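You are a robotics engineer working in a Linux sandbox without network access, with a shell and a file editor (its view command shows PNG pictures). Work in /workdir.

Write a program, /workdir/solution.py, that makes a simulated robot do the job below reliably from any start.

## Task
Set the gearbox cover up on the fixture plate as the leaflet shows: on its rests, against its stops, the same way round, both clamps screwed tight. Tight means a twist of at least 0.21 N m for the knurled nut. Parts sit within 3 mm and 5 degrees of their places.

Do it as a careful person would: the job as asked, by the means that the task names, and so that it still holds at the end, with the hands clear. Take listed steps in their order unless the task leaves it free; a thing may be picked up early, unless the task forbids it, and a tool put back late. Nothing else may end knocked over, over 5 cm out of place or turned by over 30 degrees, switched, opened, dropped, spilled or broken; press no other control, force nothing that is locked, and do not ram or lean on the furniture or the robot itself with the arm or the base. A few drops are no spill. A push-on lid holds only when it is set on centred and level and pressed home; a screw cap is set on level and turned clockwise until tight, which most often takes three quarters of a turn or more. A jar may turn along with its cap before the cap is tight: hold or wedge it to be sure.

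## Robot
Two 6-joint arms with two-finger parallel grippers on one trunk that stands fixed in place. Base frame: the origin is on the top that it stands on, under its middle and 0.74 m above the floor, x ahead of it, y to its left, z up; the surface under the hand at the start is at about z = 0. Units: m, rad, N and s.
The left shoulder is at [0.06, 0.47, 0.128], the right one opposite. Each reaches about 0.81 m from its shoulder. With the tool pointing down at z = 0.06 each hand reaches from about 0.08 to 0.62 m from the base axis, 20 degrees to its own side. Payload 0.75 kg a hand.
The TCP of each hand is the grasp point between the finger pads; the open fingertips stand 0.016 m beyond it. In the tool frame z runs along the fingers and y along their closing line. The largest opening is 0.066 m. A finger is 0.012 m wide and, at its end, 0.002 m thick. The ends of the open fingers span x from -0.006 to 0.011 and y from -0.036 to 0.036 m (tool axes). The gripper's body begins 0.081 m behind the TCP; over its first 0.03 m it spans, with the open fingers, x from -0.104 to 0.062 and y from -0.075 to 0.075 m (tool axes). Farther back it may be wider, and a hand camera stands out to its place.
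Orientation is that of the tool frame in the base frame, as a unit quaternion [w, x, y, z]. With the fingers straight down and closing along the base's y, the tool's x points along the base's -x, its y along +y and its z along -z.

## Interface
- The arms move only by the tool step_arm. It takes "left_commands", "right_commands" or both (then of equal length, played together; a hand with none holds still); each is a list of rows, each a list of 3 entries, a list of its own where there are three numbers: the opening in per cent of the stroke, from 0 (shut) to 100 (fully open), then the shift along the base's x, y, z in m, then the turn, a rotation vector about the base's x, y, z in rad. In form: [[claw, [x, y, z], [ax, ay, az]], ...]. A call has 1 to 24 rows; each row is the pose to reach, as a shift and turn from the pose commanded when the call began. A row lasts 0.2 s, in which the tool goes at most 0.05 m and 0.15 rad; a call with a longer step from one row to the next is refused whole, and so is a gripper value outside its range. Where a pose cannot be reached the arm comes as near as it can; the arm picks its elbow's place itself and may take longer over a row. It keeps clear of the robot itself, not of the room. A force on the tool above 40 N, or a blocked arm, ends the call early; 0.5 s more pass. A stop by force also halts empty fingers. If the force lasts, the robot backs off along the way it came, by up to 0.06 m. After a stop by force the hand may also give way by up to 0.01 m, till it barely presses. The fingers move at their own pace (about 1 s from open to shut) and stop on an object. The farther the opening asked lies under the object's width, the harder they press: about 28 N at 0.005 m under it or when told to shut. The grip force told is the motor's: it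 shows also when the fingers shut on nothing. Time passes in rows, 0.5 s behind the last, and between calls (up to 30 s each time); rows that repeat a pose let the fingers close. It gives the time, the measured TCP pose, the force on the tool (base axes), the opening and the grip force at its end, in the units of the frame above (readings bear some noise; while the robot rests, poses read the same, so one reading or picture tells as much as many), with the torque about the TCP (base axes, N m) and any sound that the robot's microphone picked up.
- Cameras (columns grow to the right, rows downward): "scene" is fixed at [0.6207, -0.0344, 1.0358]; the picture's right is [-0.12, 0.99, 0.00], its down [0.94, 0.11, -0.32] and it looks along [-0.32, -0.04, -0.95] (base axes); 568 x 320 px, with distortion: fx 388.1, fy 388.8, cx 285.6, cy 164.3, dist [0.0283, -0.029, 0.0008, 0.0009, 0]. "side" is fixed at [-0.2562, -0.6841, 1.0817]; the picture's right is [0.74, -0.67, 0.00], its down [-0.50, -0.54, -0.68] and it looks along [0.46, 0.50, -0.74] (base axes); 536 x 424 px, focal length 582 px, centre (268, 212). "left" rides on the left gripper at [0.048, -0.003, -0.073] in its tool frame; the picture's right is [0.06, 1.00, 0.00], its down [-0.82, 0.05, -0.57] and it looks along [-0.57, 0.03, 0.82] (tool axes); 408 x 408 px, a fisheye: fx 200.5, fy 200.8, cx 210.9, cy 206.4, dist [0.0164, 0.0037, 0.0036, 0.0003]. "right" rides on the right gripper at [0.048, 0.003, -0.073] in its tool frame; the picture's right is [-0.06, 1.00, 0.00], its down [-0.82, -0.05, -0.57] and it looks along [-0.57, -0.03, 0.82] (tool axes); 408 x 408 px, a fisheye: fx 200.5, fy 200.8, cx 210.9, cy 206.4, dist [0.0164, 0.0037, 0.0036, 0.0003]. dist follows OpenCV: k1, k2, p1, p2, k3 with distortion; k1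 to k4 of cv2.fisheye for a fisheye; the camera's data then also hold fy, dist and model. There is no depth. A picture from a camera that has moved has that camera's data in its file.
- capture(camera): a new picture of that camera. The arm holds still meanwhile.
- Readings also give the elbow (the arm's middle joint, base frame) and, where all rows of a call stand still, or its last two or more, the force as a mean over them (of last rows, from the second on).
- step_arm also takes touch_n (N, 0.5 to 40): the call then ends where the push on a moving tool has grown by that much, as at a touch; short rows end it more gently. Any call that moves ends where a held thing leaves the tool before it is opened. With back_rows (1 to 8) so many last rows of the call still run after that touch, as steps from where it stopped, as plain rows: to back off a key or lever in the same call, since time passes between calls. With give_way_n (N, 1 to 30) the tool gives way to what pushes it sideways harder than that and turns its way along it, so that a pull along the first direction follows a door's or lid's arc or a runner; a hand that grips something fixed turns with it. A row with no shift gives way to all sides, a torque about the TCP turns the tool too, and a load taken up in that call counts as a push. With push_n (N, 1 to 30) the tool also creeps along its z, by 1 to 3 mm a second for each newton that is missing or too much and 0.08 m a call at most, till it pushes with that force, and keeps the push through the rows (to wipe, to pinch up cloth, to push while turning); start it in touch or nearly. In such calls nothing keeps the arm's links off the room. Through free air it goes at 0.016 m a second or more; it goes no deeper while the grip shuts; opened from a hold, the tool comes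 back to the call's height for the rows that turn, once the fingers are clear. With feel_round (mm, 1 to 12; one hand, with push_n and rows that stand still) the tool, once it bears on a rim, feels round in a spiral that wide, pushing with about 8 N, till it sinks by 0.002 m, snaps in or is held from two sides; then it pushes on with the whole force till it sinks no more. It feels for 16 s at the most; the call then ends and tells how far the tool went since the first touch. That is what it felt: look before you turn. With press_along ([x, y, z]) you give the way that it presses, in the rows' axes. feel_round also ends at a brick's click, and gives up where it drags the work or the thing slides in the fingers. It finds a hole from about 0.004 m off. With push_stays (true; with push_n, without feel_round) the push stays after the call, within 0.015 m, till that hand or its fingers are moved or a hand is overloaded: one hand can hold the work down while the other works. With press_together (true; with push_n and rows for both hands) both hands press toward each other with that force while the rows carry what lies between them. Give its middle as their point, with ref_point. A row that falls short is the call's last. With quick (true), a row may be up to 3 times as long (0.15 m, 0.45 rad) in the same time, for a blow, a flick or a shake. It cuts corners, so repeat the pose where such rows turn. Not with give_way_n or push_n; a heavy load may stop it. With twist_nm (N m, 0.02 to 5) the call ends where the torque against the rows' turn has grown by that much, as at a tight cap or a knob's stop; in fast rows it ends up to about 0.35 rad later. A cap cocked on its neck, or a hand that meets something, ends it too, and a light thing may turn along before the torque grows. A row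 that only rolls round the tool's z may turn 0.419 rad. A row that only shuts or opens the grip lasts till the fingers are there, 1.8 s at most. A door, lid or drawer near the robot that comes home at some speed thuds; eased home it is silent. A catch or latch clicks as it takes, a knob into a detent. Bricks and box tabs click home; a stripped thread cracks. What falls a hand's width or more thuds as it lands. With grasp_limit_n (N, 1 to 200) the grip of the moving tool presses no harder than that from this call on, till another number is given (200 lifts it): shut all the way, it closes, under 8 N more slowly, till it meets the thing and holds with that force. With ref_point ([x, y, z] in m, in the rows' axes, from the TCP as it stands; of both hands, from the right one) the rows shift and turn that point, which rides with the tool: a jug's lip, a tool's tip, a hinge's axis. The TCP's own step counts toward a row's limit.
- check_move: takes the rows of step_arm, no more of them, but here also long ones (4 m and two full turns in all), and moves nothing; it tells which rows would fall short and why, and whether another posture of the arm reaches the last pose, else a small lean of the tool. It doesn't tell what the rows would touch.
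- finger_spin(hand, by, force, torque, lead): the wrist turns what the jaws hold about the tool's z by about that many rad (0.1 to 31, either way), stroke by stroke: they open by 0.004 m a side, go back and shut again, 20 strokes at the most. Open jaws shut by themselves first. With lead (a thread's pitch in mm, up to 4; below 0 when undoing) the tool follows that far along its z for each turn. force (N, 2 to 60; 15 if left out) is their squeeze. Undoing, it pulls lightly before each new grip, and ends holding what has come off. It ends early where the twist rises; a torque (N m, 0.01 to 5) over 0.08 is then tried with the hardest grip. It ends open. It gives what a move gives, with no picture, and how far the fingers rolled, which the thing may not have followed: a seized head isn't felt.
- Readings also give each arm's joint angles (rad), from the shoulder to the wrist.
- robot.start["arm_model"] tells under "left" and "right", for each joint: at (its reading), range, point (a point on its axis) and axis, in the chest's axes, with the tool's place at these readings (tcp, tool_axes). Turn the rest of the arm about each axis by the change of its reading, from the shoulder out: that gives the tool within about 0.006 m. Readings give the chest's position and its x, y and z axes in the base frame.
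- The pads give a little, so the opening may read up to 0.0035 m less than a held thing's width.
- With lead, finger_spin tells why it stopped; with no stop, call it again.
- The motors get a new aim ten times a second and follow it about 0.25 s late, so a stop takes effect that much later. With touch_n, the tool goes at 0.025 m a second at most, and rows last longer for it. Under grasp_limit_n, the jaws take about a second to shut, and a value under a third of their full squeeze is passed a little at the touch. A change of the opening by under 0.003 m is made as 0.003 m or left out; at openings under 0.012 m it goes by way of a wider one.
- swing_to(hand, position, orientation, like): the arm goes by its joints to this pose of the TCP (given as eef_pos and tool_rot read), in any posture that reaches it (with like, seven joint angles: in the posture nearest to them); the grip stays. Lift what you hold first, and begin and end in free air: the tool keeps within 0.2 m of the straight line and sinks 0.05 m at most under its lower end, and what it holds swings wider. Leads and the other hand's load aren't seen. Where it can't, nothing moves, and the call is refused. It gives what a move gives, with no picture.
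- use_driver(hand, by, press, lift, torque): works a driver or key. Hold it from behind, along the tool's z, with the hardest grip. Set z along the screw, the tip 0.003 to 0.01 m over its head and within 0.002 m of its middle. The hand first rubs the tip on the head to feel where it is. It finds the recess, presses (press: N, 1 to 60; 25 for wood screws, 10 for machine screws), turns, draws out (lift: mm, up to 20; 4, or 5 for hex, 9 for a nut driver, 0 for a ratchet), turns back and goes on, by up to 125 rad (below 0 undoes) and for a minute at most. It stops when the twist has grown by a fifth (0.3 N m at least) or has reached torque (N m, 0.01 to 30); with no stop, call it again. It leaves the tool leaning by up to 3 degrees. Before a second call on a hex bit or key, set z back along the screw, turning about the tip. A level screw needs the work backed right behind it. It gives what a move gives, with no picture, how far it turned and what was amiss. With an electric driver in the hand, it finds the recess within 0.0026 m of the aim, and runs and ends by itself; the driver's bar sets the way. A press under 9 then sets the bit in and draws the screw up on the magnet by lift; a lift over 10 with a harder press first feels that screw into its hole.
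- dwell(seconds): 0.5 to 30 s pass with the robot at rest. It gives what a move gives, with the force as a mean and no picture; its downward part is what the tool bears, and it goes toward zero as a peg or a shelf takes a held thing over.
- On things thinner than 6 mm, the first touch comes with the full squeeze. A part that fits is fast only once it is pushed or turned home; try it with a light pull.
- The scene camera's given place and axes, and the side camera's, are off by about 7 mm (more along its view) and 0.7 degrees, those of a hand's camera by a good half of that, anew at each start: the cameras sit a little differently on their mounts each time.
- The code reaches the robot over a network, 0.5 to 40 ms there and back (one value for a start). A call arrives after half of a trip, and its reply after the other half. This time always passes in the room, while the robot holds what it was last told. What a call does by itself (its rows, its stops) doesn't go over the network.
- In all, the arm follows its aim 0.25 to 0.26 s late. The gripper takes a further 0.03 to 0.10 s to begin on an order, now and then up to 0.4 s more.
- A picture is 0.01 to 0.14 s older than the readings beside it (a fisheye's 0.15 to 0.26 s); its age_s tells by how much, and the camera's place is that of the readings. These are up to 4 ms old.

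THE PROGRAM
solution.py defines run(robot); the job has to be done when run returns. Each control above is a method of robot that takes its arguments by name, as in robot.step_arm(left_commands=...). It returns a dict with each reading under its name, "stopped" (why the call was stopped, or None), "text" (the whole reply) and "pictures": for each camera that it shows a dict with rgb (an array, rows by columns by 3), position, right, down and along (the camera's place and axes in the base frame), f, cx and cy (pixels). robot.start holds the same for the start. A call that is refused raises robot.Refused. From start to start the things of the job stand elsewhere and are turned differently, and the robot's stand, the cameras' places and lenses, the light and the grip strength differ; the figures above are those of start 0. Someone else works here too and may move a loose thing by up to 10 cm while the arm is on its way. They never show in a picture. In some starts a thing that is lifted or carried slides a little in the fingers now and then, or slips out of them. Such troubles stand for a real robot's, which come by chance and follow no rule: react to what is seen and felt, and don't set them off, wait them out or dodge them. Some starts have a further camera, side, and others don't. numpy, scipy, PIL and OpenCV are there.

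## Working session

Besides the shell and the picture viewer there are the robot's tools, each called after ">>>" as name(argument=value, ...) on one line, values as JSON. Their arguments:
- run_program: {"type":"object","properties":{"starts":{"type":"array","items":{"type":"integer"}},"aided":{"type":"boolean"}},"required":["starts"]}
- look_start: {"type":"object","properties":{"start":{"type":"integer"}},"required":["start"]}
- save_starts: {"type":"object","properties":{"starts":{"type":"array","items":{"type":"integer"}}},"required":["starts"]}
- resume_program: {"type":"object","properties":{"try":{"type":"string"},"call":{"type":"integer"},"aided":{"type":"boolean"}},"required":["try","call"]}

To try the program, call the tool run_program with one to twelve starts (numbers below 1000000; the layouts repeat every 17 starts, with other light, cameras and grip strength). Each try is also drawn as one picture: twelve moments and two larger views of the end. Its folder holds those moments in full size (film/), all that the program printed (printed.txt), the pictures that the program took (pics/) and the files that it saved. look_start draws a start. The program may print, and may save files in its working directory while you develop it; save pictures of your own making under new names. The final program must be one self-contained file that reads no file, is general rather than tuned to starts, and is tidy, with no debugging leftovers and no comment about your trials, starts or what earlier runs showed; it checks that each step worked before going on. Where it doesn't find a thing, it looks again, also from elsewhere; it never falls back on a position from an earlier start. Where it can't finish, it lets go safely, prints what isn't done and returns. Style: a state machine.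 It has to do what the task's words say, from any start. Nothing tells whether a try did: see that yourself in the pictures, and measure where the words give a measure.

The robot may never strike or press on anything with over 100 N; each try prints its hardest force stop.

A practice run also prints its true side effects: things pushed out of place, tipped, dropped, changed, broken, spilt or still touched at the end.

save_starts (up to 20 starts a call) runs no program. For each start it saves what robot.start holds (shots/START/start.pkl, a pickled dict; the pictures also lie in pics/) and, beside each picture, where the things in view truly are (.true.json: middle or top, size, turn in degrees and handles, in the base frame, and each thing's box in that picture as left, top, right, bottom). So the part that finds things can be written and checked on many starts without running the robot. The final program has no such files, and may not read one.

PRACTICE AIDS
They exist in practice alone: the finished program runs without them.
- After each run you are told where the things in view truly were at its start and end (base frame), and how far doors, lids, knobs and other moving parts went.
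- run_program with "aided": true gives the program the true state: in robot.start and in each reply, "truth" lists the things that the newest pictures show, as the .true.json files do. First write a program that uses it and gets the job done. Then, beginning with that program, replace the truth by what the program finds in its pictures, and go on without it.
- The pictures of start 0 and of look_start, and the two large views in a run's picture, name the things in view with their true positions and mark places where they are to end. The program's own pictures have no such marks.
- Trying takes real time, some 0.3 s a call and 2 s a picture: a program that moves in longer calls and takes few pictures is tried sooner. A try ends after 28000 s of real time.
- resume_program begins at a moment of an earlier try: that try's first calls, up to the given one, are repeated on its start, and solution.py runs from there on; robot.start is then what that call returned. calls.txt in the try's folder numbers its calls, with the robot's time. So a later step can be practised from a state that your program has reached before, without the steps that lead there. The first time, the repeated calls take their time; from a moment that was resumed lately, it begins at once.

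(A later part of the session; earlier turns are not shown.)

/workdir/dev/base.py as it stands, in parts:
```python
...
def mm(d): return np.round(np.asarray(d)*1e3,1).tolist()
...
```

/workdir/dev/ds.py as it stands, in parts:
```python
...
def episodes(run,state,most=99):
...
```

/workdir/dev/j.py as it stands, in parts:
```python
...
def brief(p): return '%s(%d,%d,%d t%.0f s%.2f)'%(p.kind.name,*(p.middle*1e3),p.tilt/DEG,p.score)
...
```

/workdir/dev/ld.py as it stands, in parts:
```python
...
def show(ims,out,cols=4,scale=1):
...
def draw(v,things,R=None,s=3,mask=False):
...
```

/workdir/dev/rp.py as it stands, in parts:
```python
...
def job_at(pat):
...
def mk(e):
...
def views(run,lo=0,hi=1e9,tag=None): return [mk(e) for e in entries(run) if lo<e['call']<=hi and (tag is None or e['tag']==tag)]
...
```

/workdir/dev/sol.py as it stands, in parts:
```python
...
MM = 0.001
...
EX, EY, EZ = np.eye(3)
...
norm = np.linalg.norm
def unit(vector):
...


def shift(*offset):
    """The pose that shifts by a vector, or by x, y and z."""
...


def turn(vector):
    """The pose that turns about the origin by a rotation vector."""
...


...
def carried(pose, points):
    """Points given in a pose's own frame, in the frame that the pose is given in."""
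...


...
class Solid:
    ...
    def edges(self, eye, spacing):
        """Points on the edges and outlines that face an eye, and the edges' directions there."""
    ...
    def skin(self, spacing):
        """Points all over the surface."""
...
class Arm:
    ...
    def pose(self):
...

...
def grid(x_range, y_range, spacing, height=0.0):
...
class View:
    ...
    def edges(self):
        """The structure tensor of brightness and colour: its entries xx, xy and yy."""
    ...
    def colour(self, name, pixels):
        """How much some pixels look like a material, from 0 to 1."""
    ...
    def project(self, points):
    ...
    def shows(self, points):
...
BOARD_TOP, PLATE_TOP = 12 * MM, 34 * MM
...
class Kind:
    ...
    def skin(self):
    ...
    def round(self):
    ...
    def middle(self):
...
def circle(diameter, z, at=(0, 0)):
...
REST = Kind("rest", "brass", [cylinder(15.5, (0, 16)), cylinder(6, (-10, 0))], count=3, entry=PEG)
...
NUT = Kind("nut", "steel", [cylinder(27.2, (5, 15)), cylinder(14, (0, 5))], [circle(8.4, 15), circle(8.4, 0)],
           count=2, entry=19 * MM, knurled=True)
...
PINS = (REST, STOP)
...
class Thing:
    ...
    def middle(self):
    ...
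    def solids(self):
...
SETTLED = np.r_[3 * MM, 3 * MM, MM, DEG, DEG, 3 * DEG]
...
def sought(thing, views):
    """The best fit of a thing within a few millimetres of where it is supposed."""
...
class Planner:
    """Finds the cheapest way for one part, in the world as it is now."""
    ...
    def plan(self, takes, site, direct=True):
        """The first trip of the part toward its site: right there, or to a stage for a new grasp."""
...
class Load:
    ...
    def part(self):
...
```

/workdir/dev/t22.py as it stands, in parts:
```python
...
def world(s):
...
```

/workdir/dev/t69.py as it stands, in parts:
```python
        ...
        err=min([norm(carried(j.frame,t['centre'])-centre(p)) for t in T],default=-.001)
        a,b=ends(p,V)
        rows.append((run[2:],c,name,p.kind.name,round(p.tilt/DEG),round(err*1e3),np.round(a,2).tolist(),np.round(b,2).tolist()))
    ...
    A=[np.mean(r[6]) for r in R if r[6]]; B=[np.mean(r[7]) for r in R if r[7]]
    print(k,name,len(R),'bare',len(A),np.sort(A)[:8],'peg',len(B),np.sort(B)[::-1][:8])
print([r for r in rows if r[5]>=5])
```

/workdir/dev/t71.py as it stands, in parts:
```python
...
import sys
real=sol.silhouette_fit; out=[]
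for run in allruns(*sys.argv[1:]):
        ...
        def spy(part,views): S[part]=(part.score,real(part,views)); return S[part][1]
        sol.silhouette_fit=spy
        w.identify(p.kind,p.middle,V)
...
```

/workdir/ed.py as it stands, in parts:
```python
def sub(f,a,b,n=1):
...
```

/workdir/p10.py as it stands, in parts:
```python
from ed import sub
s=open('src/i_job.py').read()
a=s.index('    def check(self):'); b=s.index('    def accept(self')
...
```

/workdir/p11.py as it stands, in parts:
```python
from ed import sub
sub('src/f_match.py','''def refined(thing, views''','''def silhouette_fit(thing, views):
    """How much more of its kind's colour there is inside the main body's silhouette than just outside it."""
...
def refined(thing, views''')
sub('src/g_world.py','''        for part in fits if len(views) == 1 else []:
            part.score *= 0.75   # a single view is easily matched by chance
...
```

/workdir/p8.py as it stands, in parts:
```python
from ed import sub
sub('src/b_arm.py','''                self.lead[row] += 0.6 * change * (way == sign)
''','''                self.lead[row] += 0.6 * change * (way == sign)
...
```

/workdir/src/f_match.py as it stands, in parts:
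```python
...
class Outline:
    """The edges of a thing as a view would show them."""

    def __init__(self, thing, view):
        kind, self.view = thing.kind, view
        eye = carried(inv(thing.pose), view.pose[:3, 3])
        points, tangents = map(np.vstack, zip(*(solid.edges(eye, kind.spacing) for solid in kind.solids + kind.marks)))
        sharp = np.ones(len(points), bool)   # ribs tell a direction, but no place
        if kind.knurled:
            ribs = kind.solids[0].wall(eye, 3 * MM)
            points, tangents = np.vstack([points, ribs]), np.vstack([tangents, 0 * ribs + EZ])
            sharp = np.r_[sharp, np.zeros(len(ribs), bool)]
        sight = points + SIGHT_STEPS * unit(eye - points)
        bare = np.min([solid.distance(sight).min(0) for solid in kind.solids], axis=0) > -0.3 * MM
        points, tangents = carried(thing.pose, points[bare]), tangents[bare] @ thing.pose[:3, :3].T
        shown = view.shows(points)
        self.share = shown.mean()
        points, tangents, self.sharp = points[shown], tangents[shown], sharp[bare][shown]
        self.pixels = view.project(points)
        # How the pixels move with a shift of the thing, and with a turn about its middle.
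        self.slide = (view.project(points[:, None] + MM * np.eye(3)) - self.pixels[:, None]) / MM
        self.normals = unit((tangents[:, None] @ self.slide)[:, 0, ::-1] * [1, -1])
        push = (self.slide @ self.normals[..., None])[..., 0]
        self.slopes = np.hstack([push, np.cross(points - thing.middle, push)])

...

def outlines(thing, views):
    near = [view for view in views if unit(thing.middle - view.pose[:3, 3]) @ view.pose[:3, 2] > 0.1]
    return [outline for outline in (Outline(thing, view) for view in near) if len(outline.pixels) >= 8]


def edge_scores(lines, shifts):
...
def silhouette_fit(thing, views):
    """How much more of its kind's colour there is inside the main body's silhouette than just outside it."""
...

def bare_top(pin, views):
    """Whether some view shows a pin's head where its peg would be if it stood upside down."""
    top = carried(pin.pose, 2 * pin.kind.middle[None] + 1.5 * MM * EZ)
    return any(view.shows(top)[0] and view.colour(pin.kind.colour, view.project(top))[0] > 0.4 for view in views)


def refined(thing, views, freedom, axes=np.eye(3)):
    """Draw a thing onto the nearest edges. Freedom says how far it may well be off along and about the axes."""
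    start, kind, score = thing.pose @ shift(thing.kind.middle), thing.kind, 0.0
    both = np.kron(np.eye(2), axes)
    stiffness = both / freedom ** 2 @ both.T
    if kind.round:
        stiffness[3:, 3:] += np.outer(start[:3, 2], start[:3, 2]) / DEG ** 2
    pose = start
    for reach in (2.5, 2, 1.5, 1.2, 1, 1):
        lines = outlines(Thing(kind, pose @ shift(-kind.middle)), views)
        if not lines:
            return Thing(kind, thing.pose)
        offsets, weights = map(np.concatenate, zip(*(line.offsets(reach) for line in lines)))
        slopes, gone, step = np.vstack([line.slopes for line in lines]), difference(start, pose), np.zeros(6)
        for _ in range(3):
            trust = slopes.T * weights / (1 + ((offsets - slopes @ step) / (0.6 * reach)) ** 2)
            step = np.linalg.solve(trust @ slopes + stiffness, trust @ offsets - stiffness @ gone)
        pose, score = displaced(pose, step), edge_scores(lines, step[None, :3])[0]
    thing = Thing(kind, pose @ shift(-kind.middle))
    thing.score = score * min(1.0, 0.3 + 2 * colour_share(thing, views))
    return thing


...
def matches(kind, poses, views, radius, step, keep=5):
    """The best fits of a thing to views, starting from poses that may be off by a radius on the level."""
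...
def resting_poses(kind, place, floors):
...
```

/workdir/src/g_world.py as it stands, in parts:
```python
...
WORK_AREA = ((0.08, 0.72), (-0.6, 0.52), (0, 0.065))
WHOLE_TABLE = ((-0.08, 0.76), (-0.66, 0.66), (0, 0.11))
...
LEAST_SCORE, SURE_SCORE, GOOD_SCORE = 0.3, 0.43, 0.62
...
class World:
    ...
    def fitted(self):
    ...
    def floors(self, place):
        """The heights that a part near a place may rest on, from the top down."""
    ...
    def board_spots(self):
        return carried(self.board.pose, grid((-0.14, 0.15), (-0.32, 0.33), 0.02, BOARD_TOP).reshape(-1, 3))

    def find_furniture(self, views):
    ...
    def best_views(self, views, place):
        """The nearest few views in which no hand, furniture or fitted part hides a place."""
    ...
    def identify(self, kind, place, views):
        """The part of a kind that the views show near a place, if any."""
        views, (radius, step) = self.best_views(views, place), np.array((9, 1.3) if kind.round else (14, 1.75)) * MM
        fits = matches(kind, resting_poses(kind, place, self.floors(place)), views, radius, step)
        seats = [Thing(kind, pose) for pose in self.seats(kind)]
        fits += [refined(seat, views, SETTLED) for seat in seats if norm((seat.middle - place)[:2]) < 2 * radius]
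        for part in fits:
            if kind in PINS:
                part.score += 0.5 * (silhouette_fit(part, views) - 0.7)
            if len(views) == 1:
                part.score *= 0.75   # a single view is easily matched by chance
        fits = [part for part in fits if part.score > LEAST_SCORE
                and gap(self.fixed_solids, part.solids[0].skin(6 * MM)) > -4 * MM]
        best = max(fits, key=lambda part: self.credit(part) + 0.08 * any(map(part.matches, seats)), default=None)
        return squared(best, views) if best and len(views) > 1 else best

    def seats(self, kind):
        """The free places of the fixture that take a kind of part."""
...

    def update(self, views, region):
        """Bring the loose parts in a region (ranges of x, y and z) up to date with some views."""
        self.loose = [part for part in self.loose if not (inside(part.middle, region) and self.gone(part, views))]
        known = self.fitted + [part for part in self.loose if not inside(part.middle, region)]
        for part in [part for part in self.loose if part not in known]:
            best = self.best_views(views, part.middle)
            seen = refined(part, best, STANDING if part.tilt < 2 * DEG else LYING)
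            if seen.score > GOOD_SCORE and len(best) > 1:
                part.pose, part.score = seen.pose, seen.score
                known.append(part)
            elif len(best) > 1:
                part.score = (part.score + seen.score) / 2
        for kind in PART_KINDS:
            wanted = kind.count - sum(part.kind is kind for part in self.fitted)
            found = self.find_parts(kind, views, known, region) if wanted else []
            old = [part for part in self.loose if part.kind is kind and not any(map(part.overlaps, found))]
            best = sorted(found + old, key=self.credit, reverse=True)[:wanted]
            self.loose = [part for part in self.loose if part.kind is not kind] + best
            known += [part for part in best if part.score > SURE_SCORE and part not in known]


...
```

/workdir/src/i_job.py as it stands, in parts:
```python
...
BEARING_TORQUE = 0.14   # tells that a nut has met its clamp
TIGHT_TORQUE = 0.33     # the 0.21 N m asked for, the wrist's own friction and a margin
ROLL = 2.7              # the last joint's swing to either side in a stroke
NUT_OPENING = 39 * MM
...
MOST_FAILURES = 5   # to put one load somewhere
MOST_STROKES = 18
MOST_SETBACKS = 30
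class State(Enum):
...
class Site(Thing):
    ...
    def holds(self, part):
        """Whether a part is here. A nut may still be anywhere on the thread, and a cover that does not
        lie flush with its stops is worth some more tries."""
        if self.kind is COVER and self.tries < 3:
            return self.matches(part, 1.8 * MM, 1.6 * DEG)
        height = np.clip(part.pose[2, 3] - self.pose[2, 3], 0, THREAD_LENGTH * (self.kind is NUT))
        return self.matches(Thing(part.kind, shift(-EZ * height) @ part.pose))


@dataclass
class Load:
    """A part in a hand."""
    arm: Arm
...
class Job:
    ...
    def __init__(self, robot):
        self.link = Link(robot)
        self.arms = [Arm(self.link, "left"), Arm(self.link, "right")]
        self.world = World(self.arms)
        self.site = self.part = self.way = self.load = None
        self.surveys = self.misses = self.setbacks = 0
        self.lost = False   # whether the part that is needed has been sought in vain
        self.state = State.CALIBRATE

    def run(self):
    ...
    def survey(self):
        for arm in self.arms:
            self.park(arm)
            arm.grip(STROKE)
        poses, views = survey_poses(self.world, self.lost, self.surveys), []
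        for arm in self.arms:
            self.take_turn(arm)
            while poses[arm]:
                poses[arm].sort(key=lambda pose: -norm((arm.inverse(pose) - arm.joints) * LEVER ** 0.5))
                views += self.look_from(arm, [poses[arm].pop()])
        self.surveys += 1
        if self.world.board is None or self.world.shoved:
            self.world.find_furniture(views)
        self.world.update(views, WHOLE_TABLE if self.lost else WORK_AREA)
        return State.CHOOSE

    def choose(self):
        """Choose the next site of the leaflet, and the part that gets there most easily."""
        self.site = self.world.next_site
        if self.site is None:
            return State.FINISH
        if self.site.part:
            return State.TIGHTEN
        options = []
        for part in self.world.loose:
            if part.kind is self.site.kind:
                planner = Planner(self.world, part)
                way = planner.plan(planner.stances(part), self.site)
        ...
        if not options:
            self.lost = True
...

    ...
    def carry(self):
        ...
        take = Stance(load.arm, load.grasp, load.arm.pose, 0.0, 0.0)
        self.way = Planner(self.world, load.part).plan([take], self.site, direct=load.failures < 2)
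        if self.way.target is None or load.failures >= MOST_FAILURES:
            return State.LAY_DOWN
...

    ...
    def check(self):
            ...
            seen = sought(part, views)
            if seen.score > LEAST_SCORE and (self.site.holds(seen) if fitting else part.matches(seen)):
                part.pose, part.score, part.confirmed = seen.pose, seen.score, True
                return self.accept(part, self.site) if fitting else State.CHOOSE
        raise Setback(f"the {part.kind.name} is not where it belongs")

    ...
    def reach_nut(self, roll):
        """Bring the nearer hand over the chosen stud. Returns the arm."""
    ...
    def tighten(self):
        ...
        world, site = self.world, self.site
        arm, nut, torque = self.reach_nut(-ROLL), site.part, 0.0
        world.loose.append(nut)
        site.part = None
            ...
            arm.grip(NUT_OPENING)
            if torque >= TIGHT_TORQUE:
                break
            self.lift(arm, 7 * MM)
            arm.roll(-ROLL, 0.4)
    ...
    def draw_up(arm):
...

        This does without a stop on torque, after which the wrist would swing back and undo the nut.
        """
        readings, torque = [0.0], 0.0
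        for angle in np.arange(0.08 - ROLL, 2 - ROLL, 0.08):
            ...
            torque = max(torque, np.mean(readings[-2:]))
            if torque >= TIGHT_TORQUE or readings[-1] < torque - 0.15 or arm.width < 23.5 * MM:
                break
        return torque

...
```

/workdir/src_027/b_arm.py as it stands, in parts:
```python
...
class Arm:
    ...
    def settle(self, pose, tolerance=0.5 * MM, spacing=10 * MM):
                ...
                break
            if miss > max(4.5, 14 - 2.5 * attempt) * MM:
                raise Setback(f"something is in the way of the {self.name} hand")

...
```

```bash
cd /workdir && cat > p12.py <<'E'
from ed import sub
s=open('src/f_match.py').read()
a=s.index('def bare_top('); b=s.index('def refined(')
s=s[:a]+'''def peg_shows(pin, views, end):
    """How clearly a peg stands out from the top (1) or the underside (-1) of a pin's head, from 0 to 1."""
    face = pin.solids[0].pose @ shift(EZ * end * pin.kind.middle[2])
    points = carried(face, np.vstack([end * 1.5 * MM * EZ, circle(11, 0).skin(4 * MM)]))
    colours = [view.colour(pin.kind.colour, view.project(points)) for view in views
               if end * face[:3, 2] @ unit(view.pose[:3, 3] - points[0]) > 0.35 and view.shows(points).all()]
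    return np.mean([max(0.0, np.median(colour[1:]) - colour[0]) for colour in colours] or [0.0])


def pin_bonus(pin, views):
    """What a pin's colour adds to the score of its edges."""
    return (0.5 * max(silhouette_fit(pin, views) - 0.7, -0.25)
            + 0.15 * (peg_shows(pin, views, -1) - peg_shows(pin, views, 1)))


'''+s[b:]
open('src/f_match.py','w').write(s)
sub('src/g_world.py','''            if kind in PINS:
                part.score += 0.5 * (silhouette_fit(part, views) - 0.7)
''','''            if kind in PINS:
                part.score += pin_bonus(part, views)
''')
sub('src/g_world.py','fits = matches(kind, resting_poses(kind, place, self.floors(place)), views, radius, step)','fits = matches(kind, resting_poses(kind, place, self.floors(place)), views, radius, step, 9 if kind is REST else 5)')
E
python p12.py && python build.py - && cd dev && sed -i 's/real=sol.silhouette_fit/real=sol.pin_bonus/; s/sol.silhouette_fit=spy/sol.pin_bonus=spy/' t71.py && python t71.py 026 027 028 && python - <<'E'
import pickle,numpy as np
np.set_printoptions(precision=2,suppress=True,linewidth=170)
out=pickle.load(open('sil.pkl','rb')); print(len(out))
for k in('rest','stop'):
    g=[max([f for f in F if f[2]<3.5],key=lambda f:f[0]+f[1]) for r,c,n,F in out if n==k and any(f[2]<3.5 for f in F)]
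    print(k,len(g),'total',np.percentile([f[0]+f[1] for f in g],(0,2,10,50,90)))
for r,c,n,F in out:
    if not F: continue
    a=max(F,key=lambda f:f[0]); b=max(F,key=lambda f:f[0]+f[1]); wrong=max([f[0]+f[1] for f in F if f[2]>6],default=0)
    if (b[2]>5 and b[0]+b[1]>.25) or (b[2]<5 and b[0]+b[1]<max(.5,wrong+.06)): print(r,c,n,np.array(a),np.array(b),round(wrong,2))
E
sed -i 's/a,b=ends(p,V)/a,b=[peg_shows(p,V,1)],[peg_shows(p,V,-1)]/; s/np.sort(A)\[:8\]/np.sort(A)[::-1][:6]/' t69.py; python t69.py | cut -c1-200 | head -6; python -c "
import pickle
print([r for r in pickle.load(open('ends.pkl','rb')) if r[6][0]>.3 and r[2]=='CHECK'])"
```

```text
210
rest 98 total [0.25 0.49 0.62 0.88 0.96]
stop 92 total [0.78 0.82 0.85 1.03 1.08]
6_start0 175 rest [ 0.52 -0.03  1.49 88.  ] [ 0.52 -0.03  1.49 88.  ] 0.32
6_start6 218 stop [ 0.66  0.14  2.77 92.16] [ 0.66  0.14  2.77 92.16] 0.78
6_start6 272 stop [ 0.65  0.13  3.28 92.63] [ 0.65  0.13  3.28 92.63] 0.75
6_start26 105 rest [ 0.47  0.1   1.78 88.31] [ 0.47  0.1   1.78 88.31] 0.53
8_start43 198 rest [ 0.44  0.04 11.38 73.66] [  0.37   0.12  11.55 105.23] 0.49
8_start43 276 rest [ 0.42 -0.01 11.4  70.6 ] [ 0.41  0.11  1.66 71.36] 0.5
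rest PICK 95 bare 95 [0.04 0.04 0.04 0.04 0.04 0.04] peg 95 [1.   0.96 0.9  0.85 0.85 0.82 0.75 0.67]
rest CARRY 121 bare 121 [0.09 0.07 0.   0.   0.   0.  ] peg 121 [0. 0. 0. 0. 0. 0. 0. 0.]
rest CHECK 118 bare 118 [0.87 0.24 0.16 0.14 0.1  0.07] peg 118 [0. 0. 0. 0. 0. 0. 0. 0.]
stop PICK 92 bare 92 [0. 0. 0. 0. 0. 0.] peg 92 [1. 1. 1. 1. 0. 0. 0. 0.]
stop CARRY 97 bare 97 [0.19 0.11 0.11 0.11 0.1  0.07] peg 97 [1.   1.   1.   1.   0.85 0.   0.   0.  ]
stop CHECK 94 bare 94 [0.11 0.11 0.08 0.05 0.04 0.04] peg 94 [0. 0. 0. 0. 0. 0. 0. 0.]
[('7_start37', 177, 'CHECK', 'rest', 0, 1, [0.8700000047683716], [0.0])]
```

```bash
cd /workdir/dev && cat > t72.py <<'E'
from ds import *
ims=[]
for run,c in (('027_start37',177),('028_start43',374)):
    j=job_at(f'{run}/cp_{c:04d}_CHECK.pkl'); V=[v for v in views(run,c,c+8) if v.tag=='CHECK']
    for v in V:
        p=sought(j.part,[v]); face=p.solids[0].pose@shift(EZ*8*MM)
        pts=carried(face,np.vstack([1.5*MM*EZ,circle(11,0).skin(4*MM)]))
        print(run,v.call,brief(p),v.colour('brass',v.project(pts)),v.shows(pts).all(),[(mm(t['centre']),t['tilt']) for t in v.truth if 'rest' in t['name'] and norm(t['centre']-p.middle)<.02])
        ims.append(draw(v,[p],30,6))
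show(ims,'a',4)
E
python t72.py
```

```text
027_start37 179 rest(281,-136,41 t0 s0.39) [0.   0.   0.87 1.   1.   1.   1.   1.   0.89 0.   0.   0.   0.   0.  ] True [([280.0, -140.0, 37.0], 0)]
028_start43 376 rest(357,-40,41 t0 s0.85) [0.   0.47 0.98 1.   1.   0.93 0.27 0.   0.   0.   0.   0.   0.04 0.47] True [([357.0, -41.0, 47.0], 180)]
028_start43 378 rest(357,-40,42 t0 s0.86) [0.45 0.62 0.   0.   0.33 1.   1.   1.   1.   1.   1.   1.   1.   0.62] True [([357.0, -41.0, 47.0], 180)]
028_start43 380 rest(357,-40,42 t0 s0.83) [0.11 1.   1.   1.   1.   0.   0.   0.4  1.   1.   1.   1.   1.   1.  ] True [([357.0, -41.0, 47.0], 180)]
```

View /workdir/v/a.png

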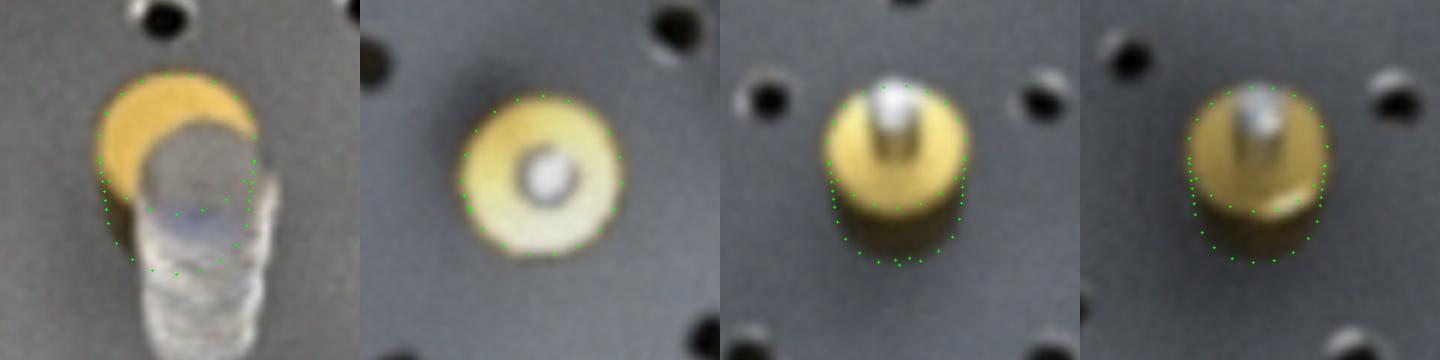

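```bash
cd /workdir && cat > p13.py <<'E'
from ed import sub
s=open('src/f_match.py').read()
a=s.index('def peg_shows('); b=s.index('def refined(')
s=s[:a]+'''def flip_score(pin, views):
    """How clearly a peg shows on the wrong end of a pin, whose head looks the same either way up."""
    flipped = pin.pose @ shift(2 * pin.kind.middle) @ turn(EX * math.pi)
    lines = outlines(Thing(pin.kind, flipped), views, pin.kind.solids[1:])
    return edge_scores(lines, grid((-MM, 1.1 * MM), (-MM, 1.1 * MM), MM).reshape(-1, 3)).max() if lines else 0.0


def pin_bonus(pin, views):
    """What is added to the score of a pin's edges, for its colour and for a bare top."""
    return 0.5 * max(silhouette_fit(pin, views) - 0.7, -0.25) - 0.4 * max(flip_score(pin, views) - 0.2, 0)


'''+s[b:]
s=s.replace('''    """The edges of a thing as a view would show them."""

    def __init__(self, thing, view):
''','''    """The edges of a thing, or of some of its solids, as a view would show them."""

    def __init__(self, thing, view, solids=None):
''')
s=s.replace('''        points, tangents = map(np.vstack, zip(*(solid.edges(eye, kind.spacing) for solid in kind.solids + kind.marks)))
''','''        edges = [solid.edges(eye, kind.spacing) for solid in solids or kind.solids + kind.marks]
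        points, tangents = map(np.vstack, zip(*edges))
''')
s=s.replace('''        shown = view.shows(points)
        self.share = shown.mean()
''','''        shown = view.shows(points) if bare.any() else bare[bare]
        self.share = shown.sum() / max(1, len(shown))
''')
s=s.replace('def outlines(thing, views):','def outlines(thing, views, solids=None):').replace('(Outline(thing, view) for view in near)','(Outline(thing, view, solids) for view in near)')
open('src/f_match.py','w').write(s)
E
python p13.py && python build.py - && cd dev && sed -i 's/a,b=\[peg_shows(p,V,1)\],\[peg_shows(p,V,-1)\]/a,b=[flip_score(p,V)],[flip_score(Thing(p.kind,p.pose@shift(2*p.kind.middle)@turn(EX*math.pi)),V)]/; s/np.sort(B)\[::-1\]\[:8\]/np.percentile([b for b in B if b] or [0],(0,10,50,90))/' t69.py; python t69.py 2>&1| cut -c1-200 | head -6; python -c "
import pickle
print([r[:2]+r[5:7] for r in pickle.load(open('ends.pkl','rb')) if r[6][0]>.3 and r[2]=='CHECK'])
from ds import *
j=job_at('028_start43/cp_0374_CHECK.pkl'); V=views('028_start43',374,380); print([flip_score(sought(j.part,W),W) for W in (V[:1],V[1:])])"; python t71.py 026 027 028 && python - <<'E'
import pickle,numpy as np
np.set_printoptions(precision=2,suppress=True,linewidth=170)
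out=pickle.load(open('sil.pkl','rb')); print(len(out))
for k in('rest','stop'):
    g=[max([f for f in F if f[2]<3.5],key=lambda f:f[0]+f[1]) for r,c,n,F in out if n==k and any(f[2]<3.5 for f in F)]
    print(k,len(g),'total',np.percentile([f[0]+f[1] for f in g],(0,2,10,50,90)))
for r,c,n,F in out:
    if not F: continue
    a=max(F,key=lambda f:f[0]); b=max(F,key=lambda f:f[0]+f[1]); wrong=max([f[0]+f[1] for f in F if f[2]>6],default=0)
    if (b[2]>5 and b[0]+b[1]>.25) or (b[2]<5 and b[0]+b[1]<max(.5,wrong+.06)): print(r,c,n,np.array(a),np.array(b),round(wrong,2))
E
```

```text
rest PICK 95 bare 95 [0.18 0.16 0.14 0.11 0.11 0.11] peg 95 [-0.17 -0.08  0.42  0.62]
rest CARRY 121 bare 121 [0.38 0.38 0.37 0.36 0.31 0.3 ] peg 121 [0.11 0.26 0.38 0.58]
rest CHECK 118 bare 118 [0.22 0.18 0.18 0.18 0.17 0.17] peg 118 [0. 0. 0. 0.]
stop PICK 92 bare 92 [0.17 0.11 0.11 0.1  0.1  0.1 ] peg 92 [0.24 0.29 0.42 0.51]
stop CARRY 97 bare 97 [0.17 0.17 0.17 0.15 0.15 0.13] peg 97 [0.15 0.25 0.38 0.6 ]
stop CHECK 94 bare 94 [0.16 0.15 0.15 0.15 0.15 0.15] peg 94 [0. 0. 0. 0.]
[('8_start43', 374, 10, [0.81])]
[np.float64(0.8055878010811335), np.float64(0.6605854881872759)]
210
rest 98 total [0.25 0.46 0.59 0.87 0.96]
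stop 92 total [0.78 0.82 0.85 1.01 1.08]
6_start0 175 rest [ 0.52 -0.03  1.49 88.  ] [ 0.52 -0.03  1.49 88.  ] 0.32
6_start6 218 stop [ 0.66  0.14  2.77 92.16] [ 0.66  0.14  2.77 92.16] 0.75
6_start6 272 stop [ 0.65  0.13  3.28 92.63] [ 0.65  0.13  3.28 92.63] 0.72
8_start43 198 rest [ 0.44  0.04 11.38 73.66] [ 0.44  0.04 11.38 73.66] 0.48
8_start43 276 rest [ 0.42 -0.01 11.4  70.6 ] [ 0.41  0.1   1.66 71.36] 0.49
8_start43 343 rest [ 0.5  -0.22 19.91 67.78] [ 0.49  0.05 11.39 91.31] 0.55
```

```bash
cd /workdir && cat > p14.py <<'E'
from ed import sub
sub('src/g_world.py','''        return carried(self.board.pose, grid((-0.14, 0.15), (-0.32, 0.33), 0.02, BOARD_TOP).reshape(-1, 3))
''','''        """Spots on the board, short of its printed label and of the leaflet, where parts are hard to see."""
        return carried(self.board.pose, grid((-0.14, 0.07), (-0.32, 0.33), 0.02, BOARD_TOP).reshape(-1, 3))
''')
sub('src/g_world.py','''    def update(self, views, region):''','''    def review(self, views):
        """Free the sites whose parts no longer show in place, as far as nothing rests on them yet."""
        last = self.fitted[-1].kind if self.fitted else None
        for site in self.sites:
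            if site.part and site.kind is not NUT and (site.kind is last or last in PINS):
                part, site.part = site.part, None
                best = self.best_views(views, part.middle)
                if len(best) < 2 or site.filled(sought(part, best), best):
                    site.part = part
                else:
                    site.done = False
                    self.loose.append(part)

    def update(self, views, region):''')
sub('src/i_job.py','''        return self.matches(Thing(part.kind, shift(-EZ * height) @ part.pose))
''','''        return self.matches(Thing(part.kind, shift(-EZ * height) @ part.pose))

    def filled(self, seen, views):
        """Whether a fit to some views shows the part here, and the right way up."""
        return seen.score > LEAST_SCORE and self.holds(seen) and (self.kind not in PINS or flip_score(seen, views) < 0.4)
''')
sub('src/i_job.py','''            if seen.score > LEAST_SCORE and (self.site.holds(seen) if fitting else part.matches(seen)):
                part.pose, part.score, part.confirmed = seen.pose, seen.score, True
''','''            if self.site.filled(seen, views) if fitting else seen.score > SURE_SCORE:
                part.pose, part.score, part.confirmed = seen.pose, seen.score, fitting or seen.score > GOOD_SCORE
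''')
sub('src/i_job.py','''        self.world.update(views, WHOLE_TABLE if self.lost else WORK_AREA)
''','''        self.world.review(views)
        self.world.update(views, WHOLE_TABLE if self.lost else WORK_AREA)
        for part in self.world.loose:
            part.confirmed = False
        self.baffled = False
''')
sub('src/i_job.py','''        self.lost = False   # whether the part that is needed has been sought in vain
''','''        self.lost = False      # whether the part that is needed has been sought in vain
        self.baffled = False   # whether a part would not go where it should, so that all is to be looked at again
''')
sub('src/i_job.py','''        self.site = self.world.next_site
        if self.site is None:''','''        self.site = self.world.next_site
        if self.baffled:
            return State.SURVEY
        if self.site is None:''')
sub('src/i_job.py','''        self.way = Planner(self.world, load.part).plan([take], self.site, direct=load.failures < 2)
''','''        self.baffled = load.failures >= 2
        self.way = Planner(self.world, load.part).plan([take], self.site, direct=not self.baffled)
''')
# nut
sub('src/i_job.py','''TIGHT_TORQUE = 0.33     # the 0.21 N m asked for, the wrist's own friction and a margin
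''','''LEAST_TORQUE = 0.27     # the 0.21 N m asked for and the wrist's own friction
TIGHT_TORQUE = 0.33     # the same with a margin, which is given up bit by bit where the fingers slide first
''')
sub('src/i_job.py','''        arm, nut, torque = self.reach_nut(-ROLL), site.part, 0.0
''','''        arm, nut, torque, enough = self.reach_nut(-ROLL), site.part, 0.0, TIGHT_TORQUE
''')
sub('src/i_job.py','''            if torque >= TIGHT_TORQUE:
                break
            self.lift''','''            if torque >= enough:
                break
            enough = max(LEAST_TORQUE, enough - 0.015 * bearing)
            self.lift''')
sub('src/i_job.py','''        This does without a stop on torque, after which the wrist would swing back and undo the nut.
''','''        This does without a stop on torque, after which the wrist would swing back and undo the nut.
        Fingers that have shut on the nut's corners first slide onto its flats, where they hold best.
''')
sub('src/i_job.py','''            if torque >= TIGHT_TORQUE or readings[-1] < torque - 0.15 or arm.width < 23.5 * MM:
''','''            sliding = angle + ROLL > 0.9 and readings[-1] < torque - 0.15
            if torque >= TIGHT_TORQUE or sliding or arm.width < 23.5 * MM:
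''')
sub('src/i_job.py','MOST_STROKES = 18','MOST_STROKES = 20')
sub('src/b_arm.py','if miss > max(4.5, 14 - 2.5 * attempt) * MM:','if miss > max(3, 12 - 2.5 * attempt) * MM + 4 * tolerance:')
E
python p14.py && python build.py - && cd dev && cat > t73.py <<'E'
from ds import *
import sys
for run in sys.argv[1:]:
    for c,j,es,truth in episodes(run,'SURVEY'):
        w=j.world
        if not w.fitted: continue
        for s in w.sites: s.tries=getattr(s,'tries',3)
        V=[mk(e) for e in es]; before={s.name for s in w.sites if s.part}
        info=[]
        _s=sol.sought
        def spy(p,b): r=_s(p,b); info.append('%d:%.2f/%.1f'%(len(b),r.score,1e3*norm(r.middle-p.middle))); return r
        sol.sought=spy; w.review(V); sol.sought=_s
        print(run[2:],c,len(before),'freed',before-{s.name for s in w.sites if s.part},*info)
j=job_at('028_start29/cp_0864_SURVEY.pkl'); V=views('028_start29',864,910); w=j.world; s=w.next_site
print([brief(p) for p in w.loose],w.doubts.values(),s.name,len(w.best_views(V,s.middle)))
b=w.best_views(V,s.middle); print([mm(v.pose[:3,3]-s.middle) for v in b]); print([brief(refined(Thing(NUT,p),b,SETTLED)) for p in w.seats(NUT)]); print(w.identify(NUT,s.middle,V))
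E
python t73.py 028_start{43,50,33,29} 027_start{47,19,6,38} 026_start28
```

```text
8_start43 209 2 freed set() 4:0.66/0.8 4:0.73/0.5
8_start43 299 2 freed set() 2:0.73/0.8 4:0.63/0.4
8_start43 589 6 freed {'rest at D5'} 2:0.81/1.0 3:0.66/0.8 2:0.60/6.0 3:0.89/1.3 2:0.73/0.3 4:0.75/1.2
8_start50 336 5 freed set() 3:0.68/0.5 4:0.75/0.3 4:0.76/0.4 4:0.91/1.0 4:0.84/0.7
8_start50 697 10 freed set()
8_start33 461 9 freed set() 3:0.60/0.7 4:0.65/0.5
8_start29 807 10 freed set()
8_start29 864 10 freed set()
8_start29 915 10 freed set()
6_start28 591 10 freed set()
[] dict_values([]) nut at B7 2
[[-90.5, 7.2, 120.4], [73.6, 68.1, 120.7]]
['nut(300,-144,86 t0 s0.52)', 'nut(300,-144,87 t0 s0.47)', 'nut(300,-144,90 t0 s0.07)', 'nut(301,-144,93 t0 s0.05)']
Thing(kind=Kind(name='nut', colour='steel', solids=[Solid(pose=array([[1.  , 0.  , 0.  , 0.  ],
       [0.  , 1.  , 0.  , 0.  ],
       [0.  , 0.  , 1.  , 0.01],
       [0.  , 0.  , 0.  , 1.  ]]), half=array([0.01, 0.01, 0.01]), round=True), Solid(pose=array([[1., 0., 0., 0.],
       [0., 1., 0., 0.],
       [0., 0., 1., 0.],
       [0., 0., 0., 1.]]), half=array([0.01, 0.01, 0.  ]), round=True)], marks=[Solid(pose=array([[1.  , 0.  , 0.  , 0.  ],
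       [0.  , 1.  , 0.  , 0.  ],
       [0.  , 0.  , 1.  , 0.01],
       [0.  , 0.  , 0.  , 1.  ]]), half=array([0., 0., 0.]), round=True), Solid(pose=array([[1., 0., 0., 0.],
       [0., 1., 0., 0.],
       [0., 0., 1., 0.],
       [0., 0., 0., 1.]]), half=array([0., 0., 0.]), round=True)], spacing=0.0025, count=2, entry=0.019, sag=0.0, knurled=True), pose=array([[-0.01,  1.  ,  0.  ,  0.3 ],
       [-1.  , -0.01,  0.  , -0.14],
       [ 0.  , -0.  ,  1.  ,  0.08],
       [ 0.  ,  0.  ,  0.  ,  1.  ]]), score=np.float64(0.5158561789370929), confirmed=False)
```

```bash
cd /workdir && ls && wc -l src/*.py && cat mk.sh && cat build.py
```

```text
__pycache__
build.py
dev
ed.py
lg.sh
mk.sh
p1.py
p10.py
p11.py
p12.py
p13.py
p14.py
p2.py
p3.py
p4.py
p5.py
p6.py
p7.py
p8.py
p9.py
pics
runs
sheet.py
shots
solution.py
src
src_024
src_027
start0
up.py
v
   190 src/a_base.py
   257 src/b_arm.py
   111 src/c_view.py
   141 src/d_plate.py
    91 src/e_parts.py
   214 src/f_match.py
   366 src/g_world.py
   214 src/h_plan.py
   661 src/i_job.py
  2245 total
#!/bin/bash
# mk.sh [python lines...] : dev build with options
cd /workdir; printf '%s\n' "$@" > dev/opt.py; python build.py dev/base.py dev/j.py dev/opt.py; python -m py_compile solution.py; rm -rf __pycache__/solution*
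import sys,glob
# build.py [extra files...] : solution.py = src/*.py + extras ; also dev/sol.py (importable)
core=''.join(open(f).read() for f in sorted(glob.glob('/workdir/src/*.py')))
open('/workdir/dev/sol.py','w').write(core)
if len(sys.argv)>1 and sys.argv[1]=='-': sys.exit()
open('/workdir/solution.py','w').write(core+''.join('\n\n'+open(f).read() for f in sys.argv[1:]))
```

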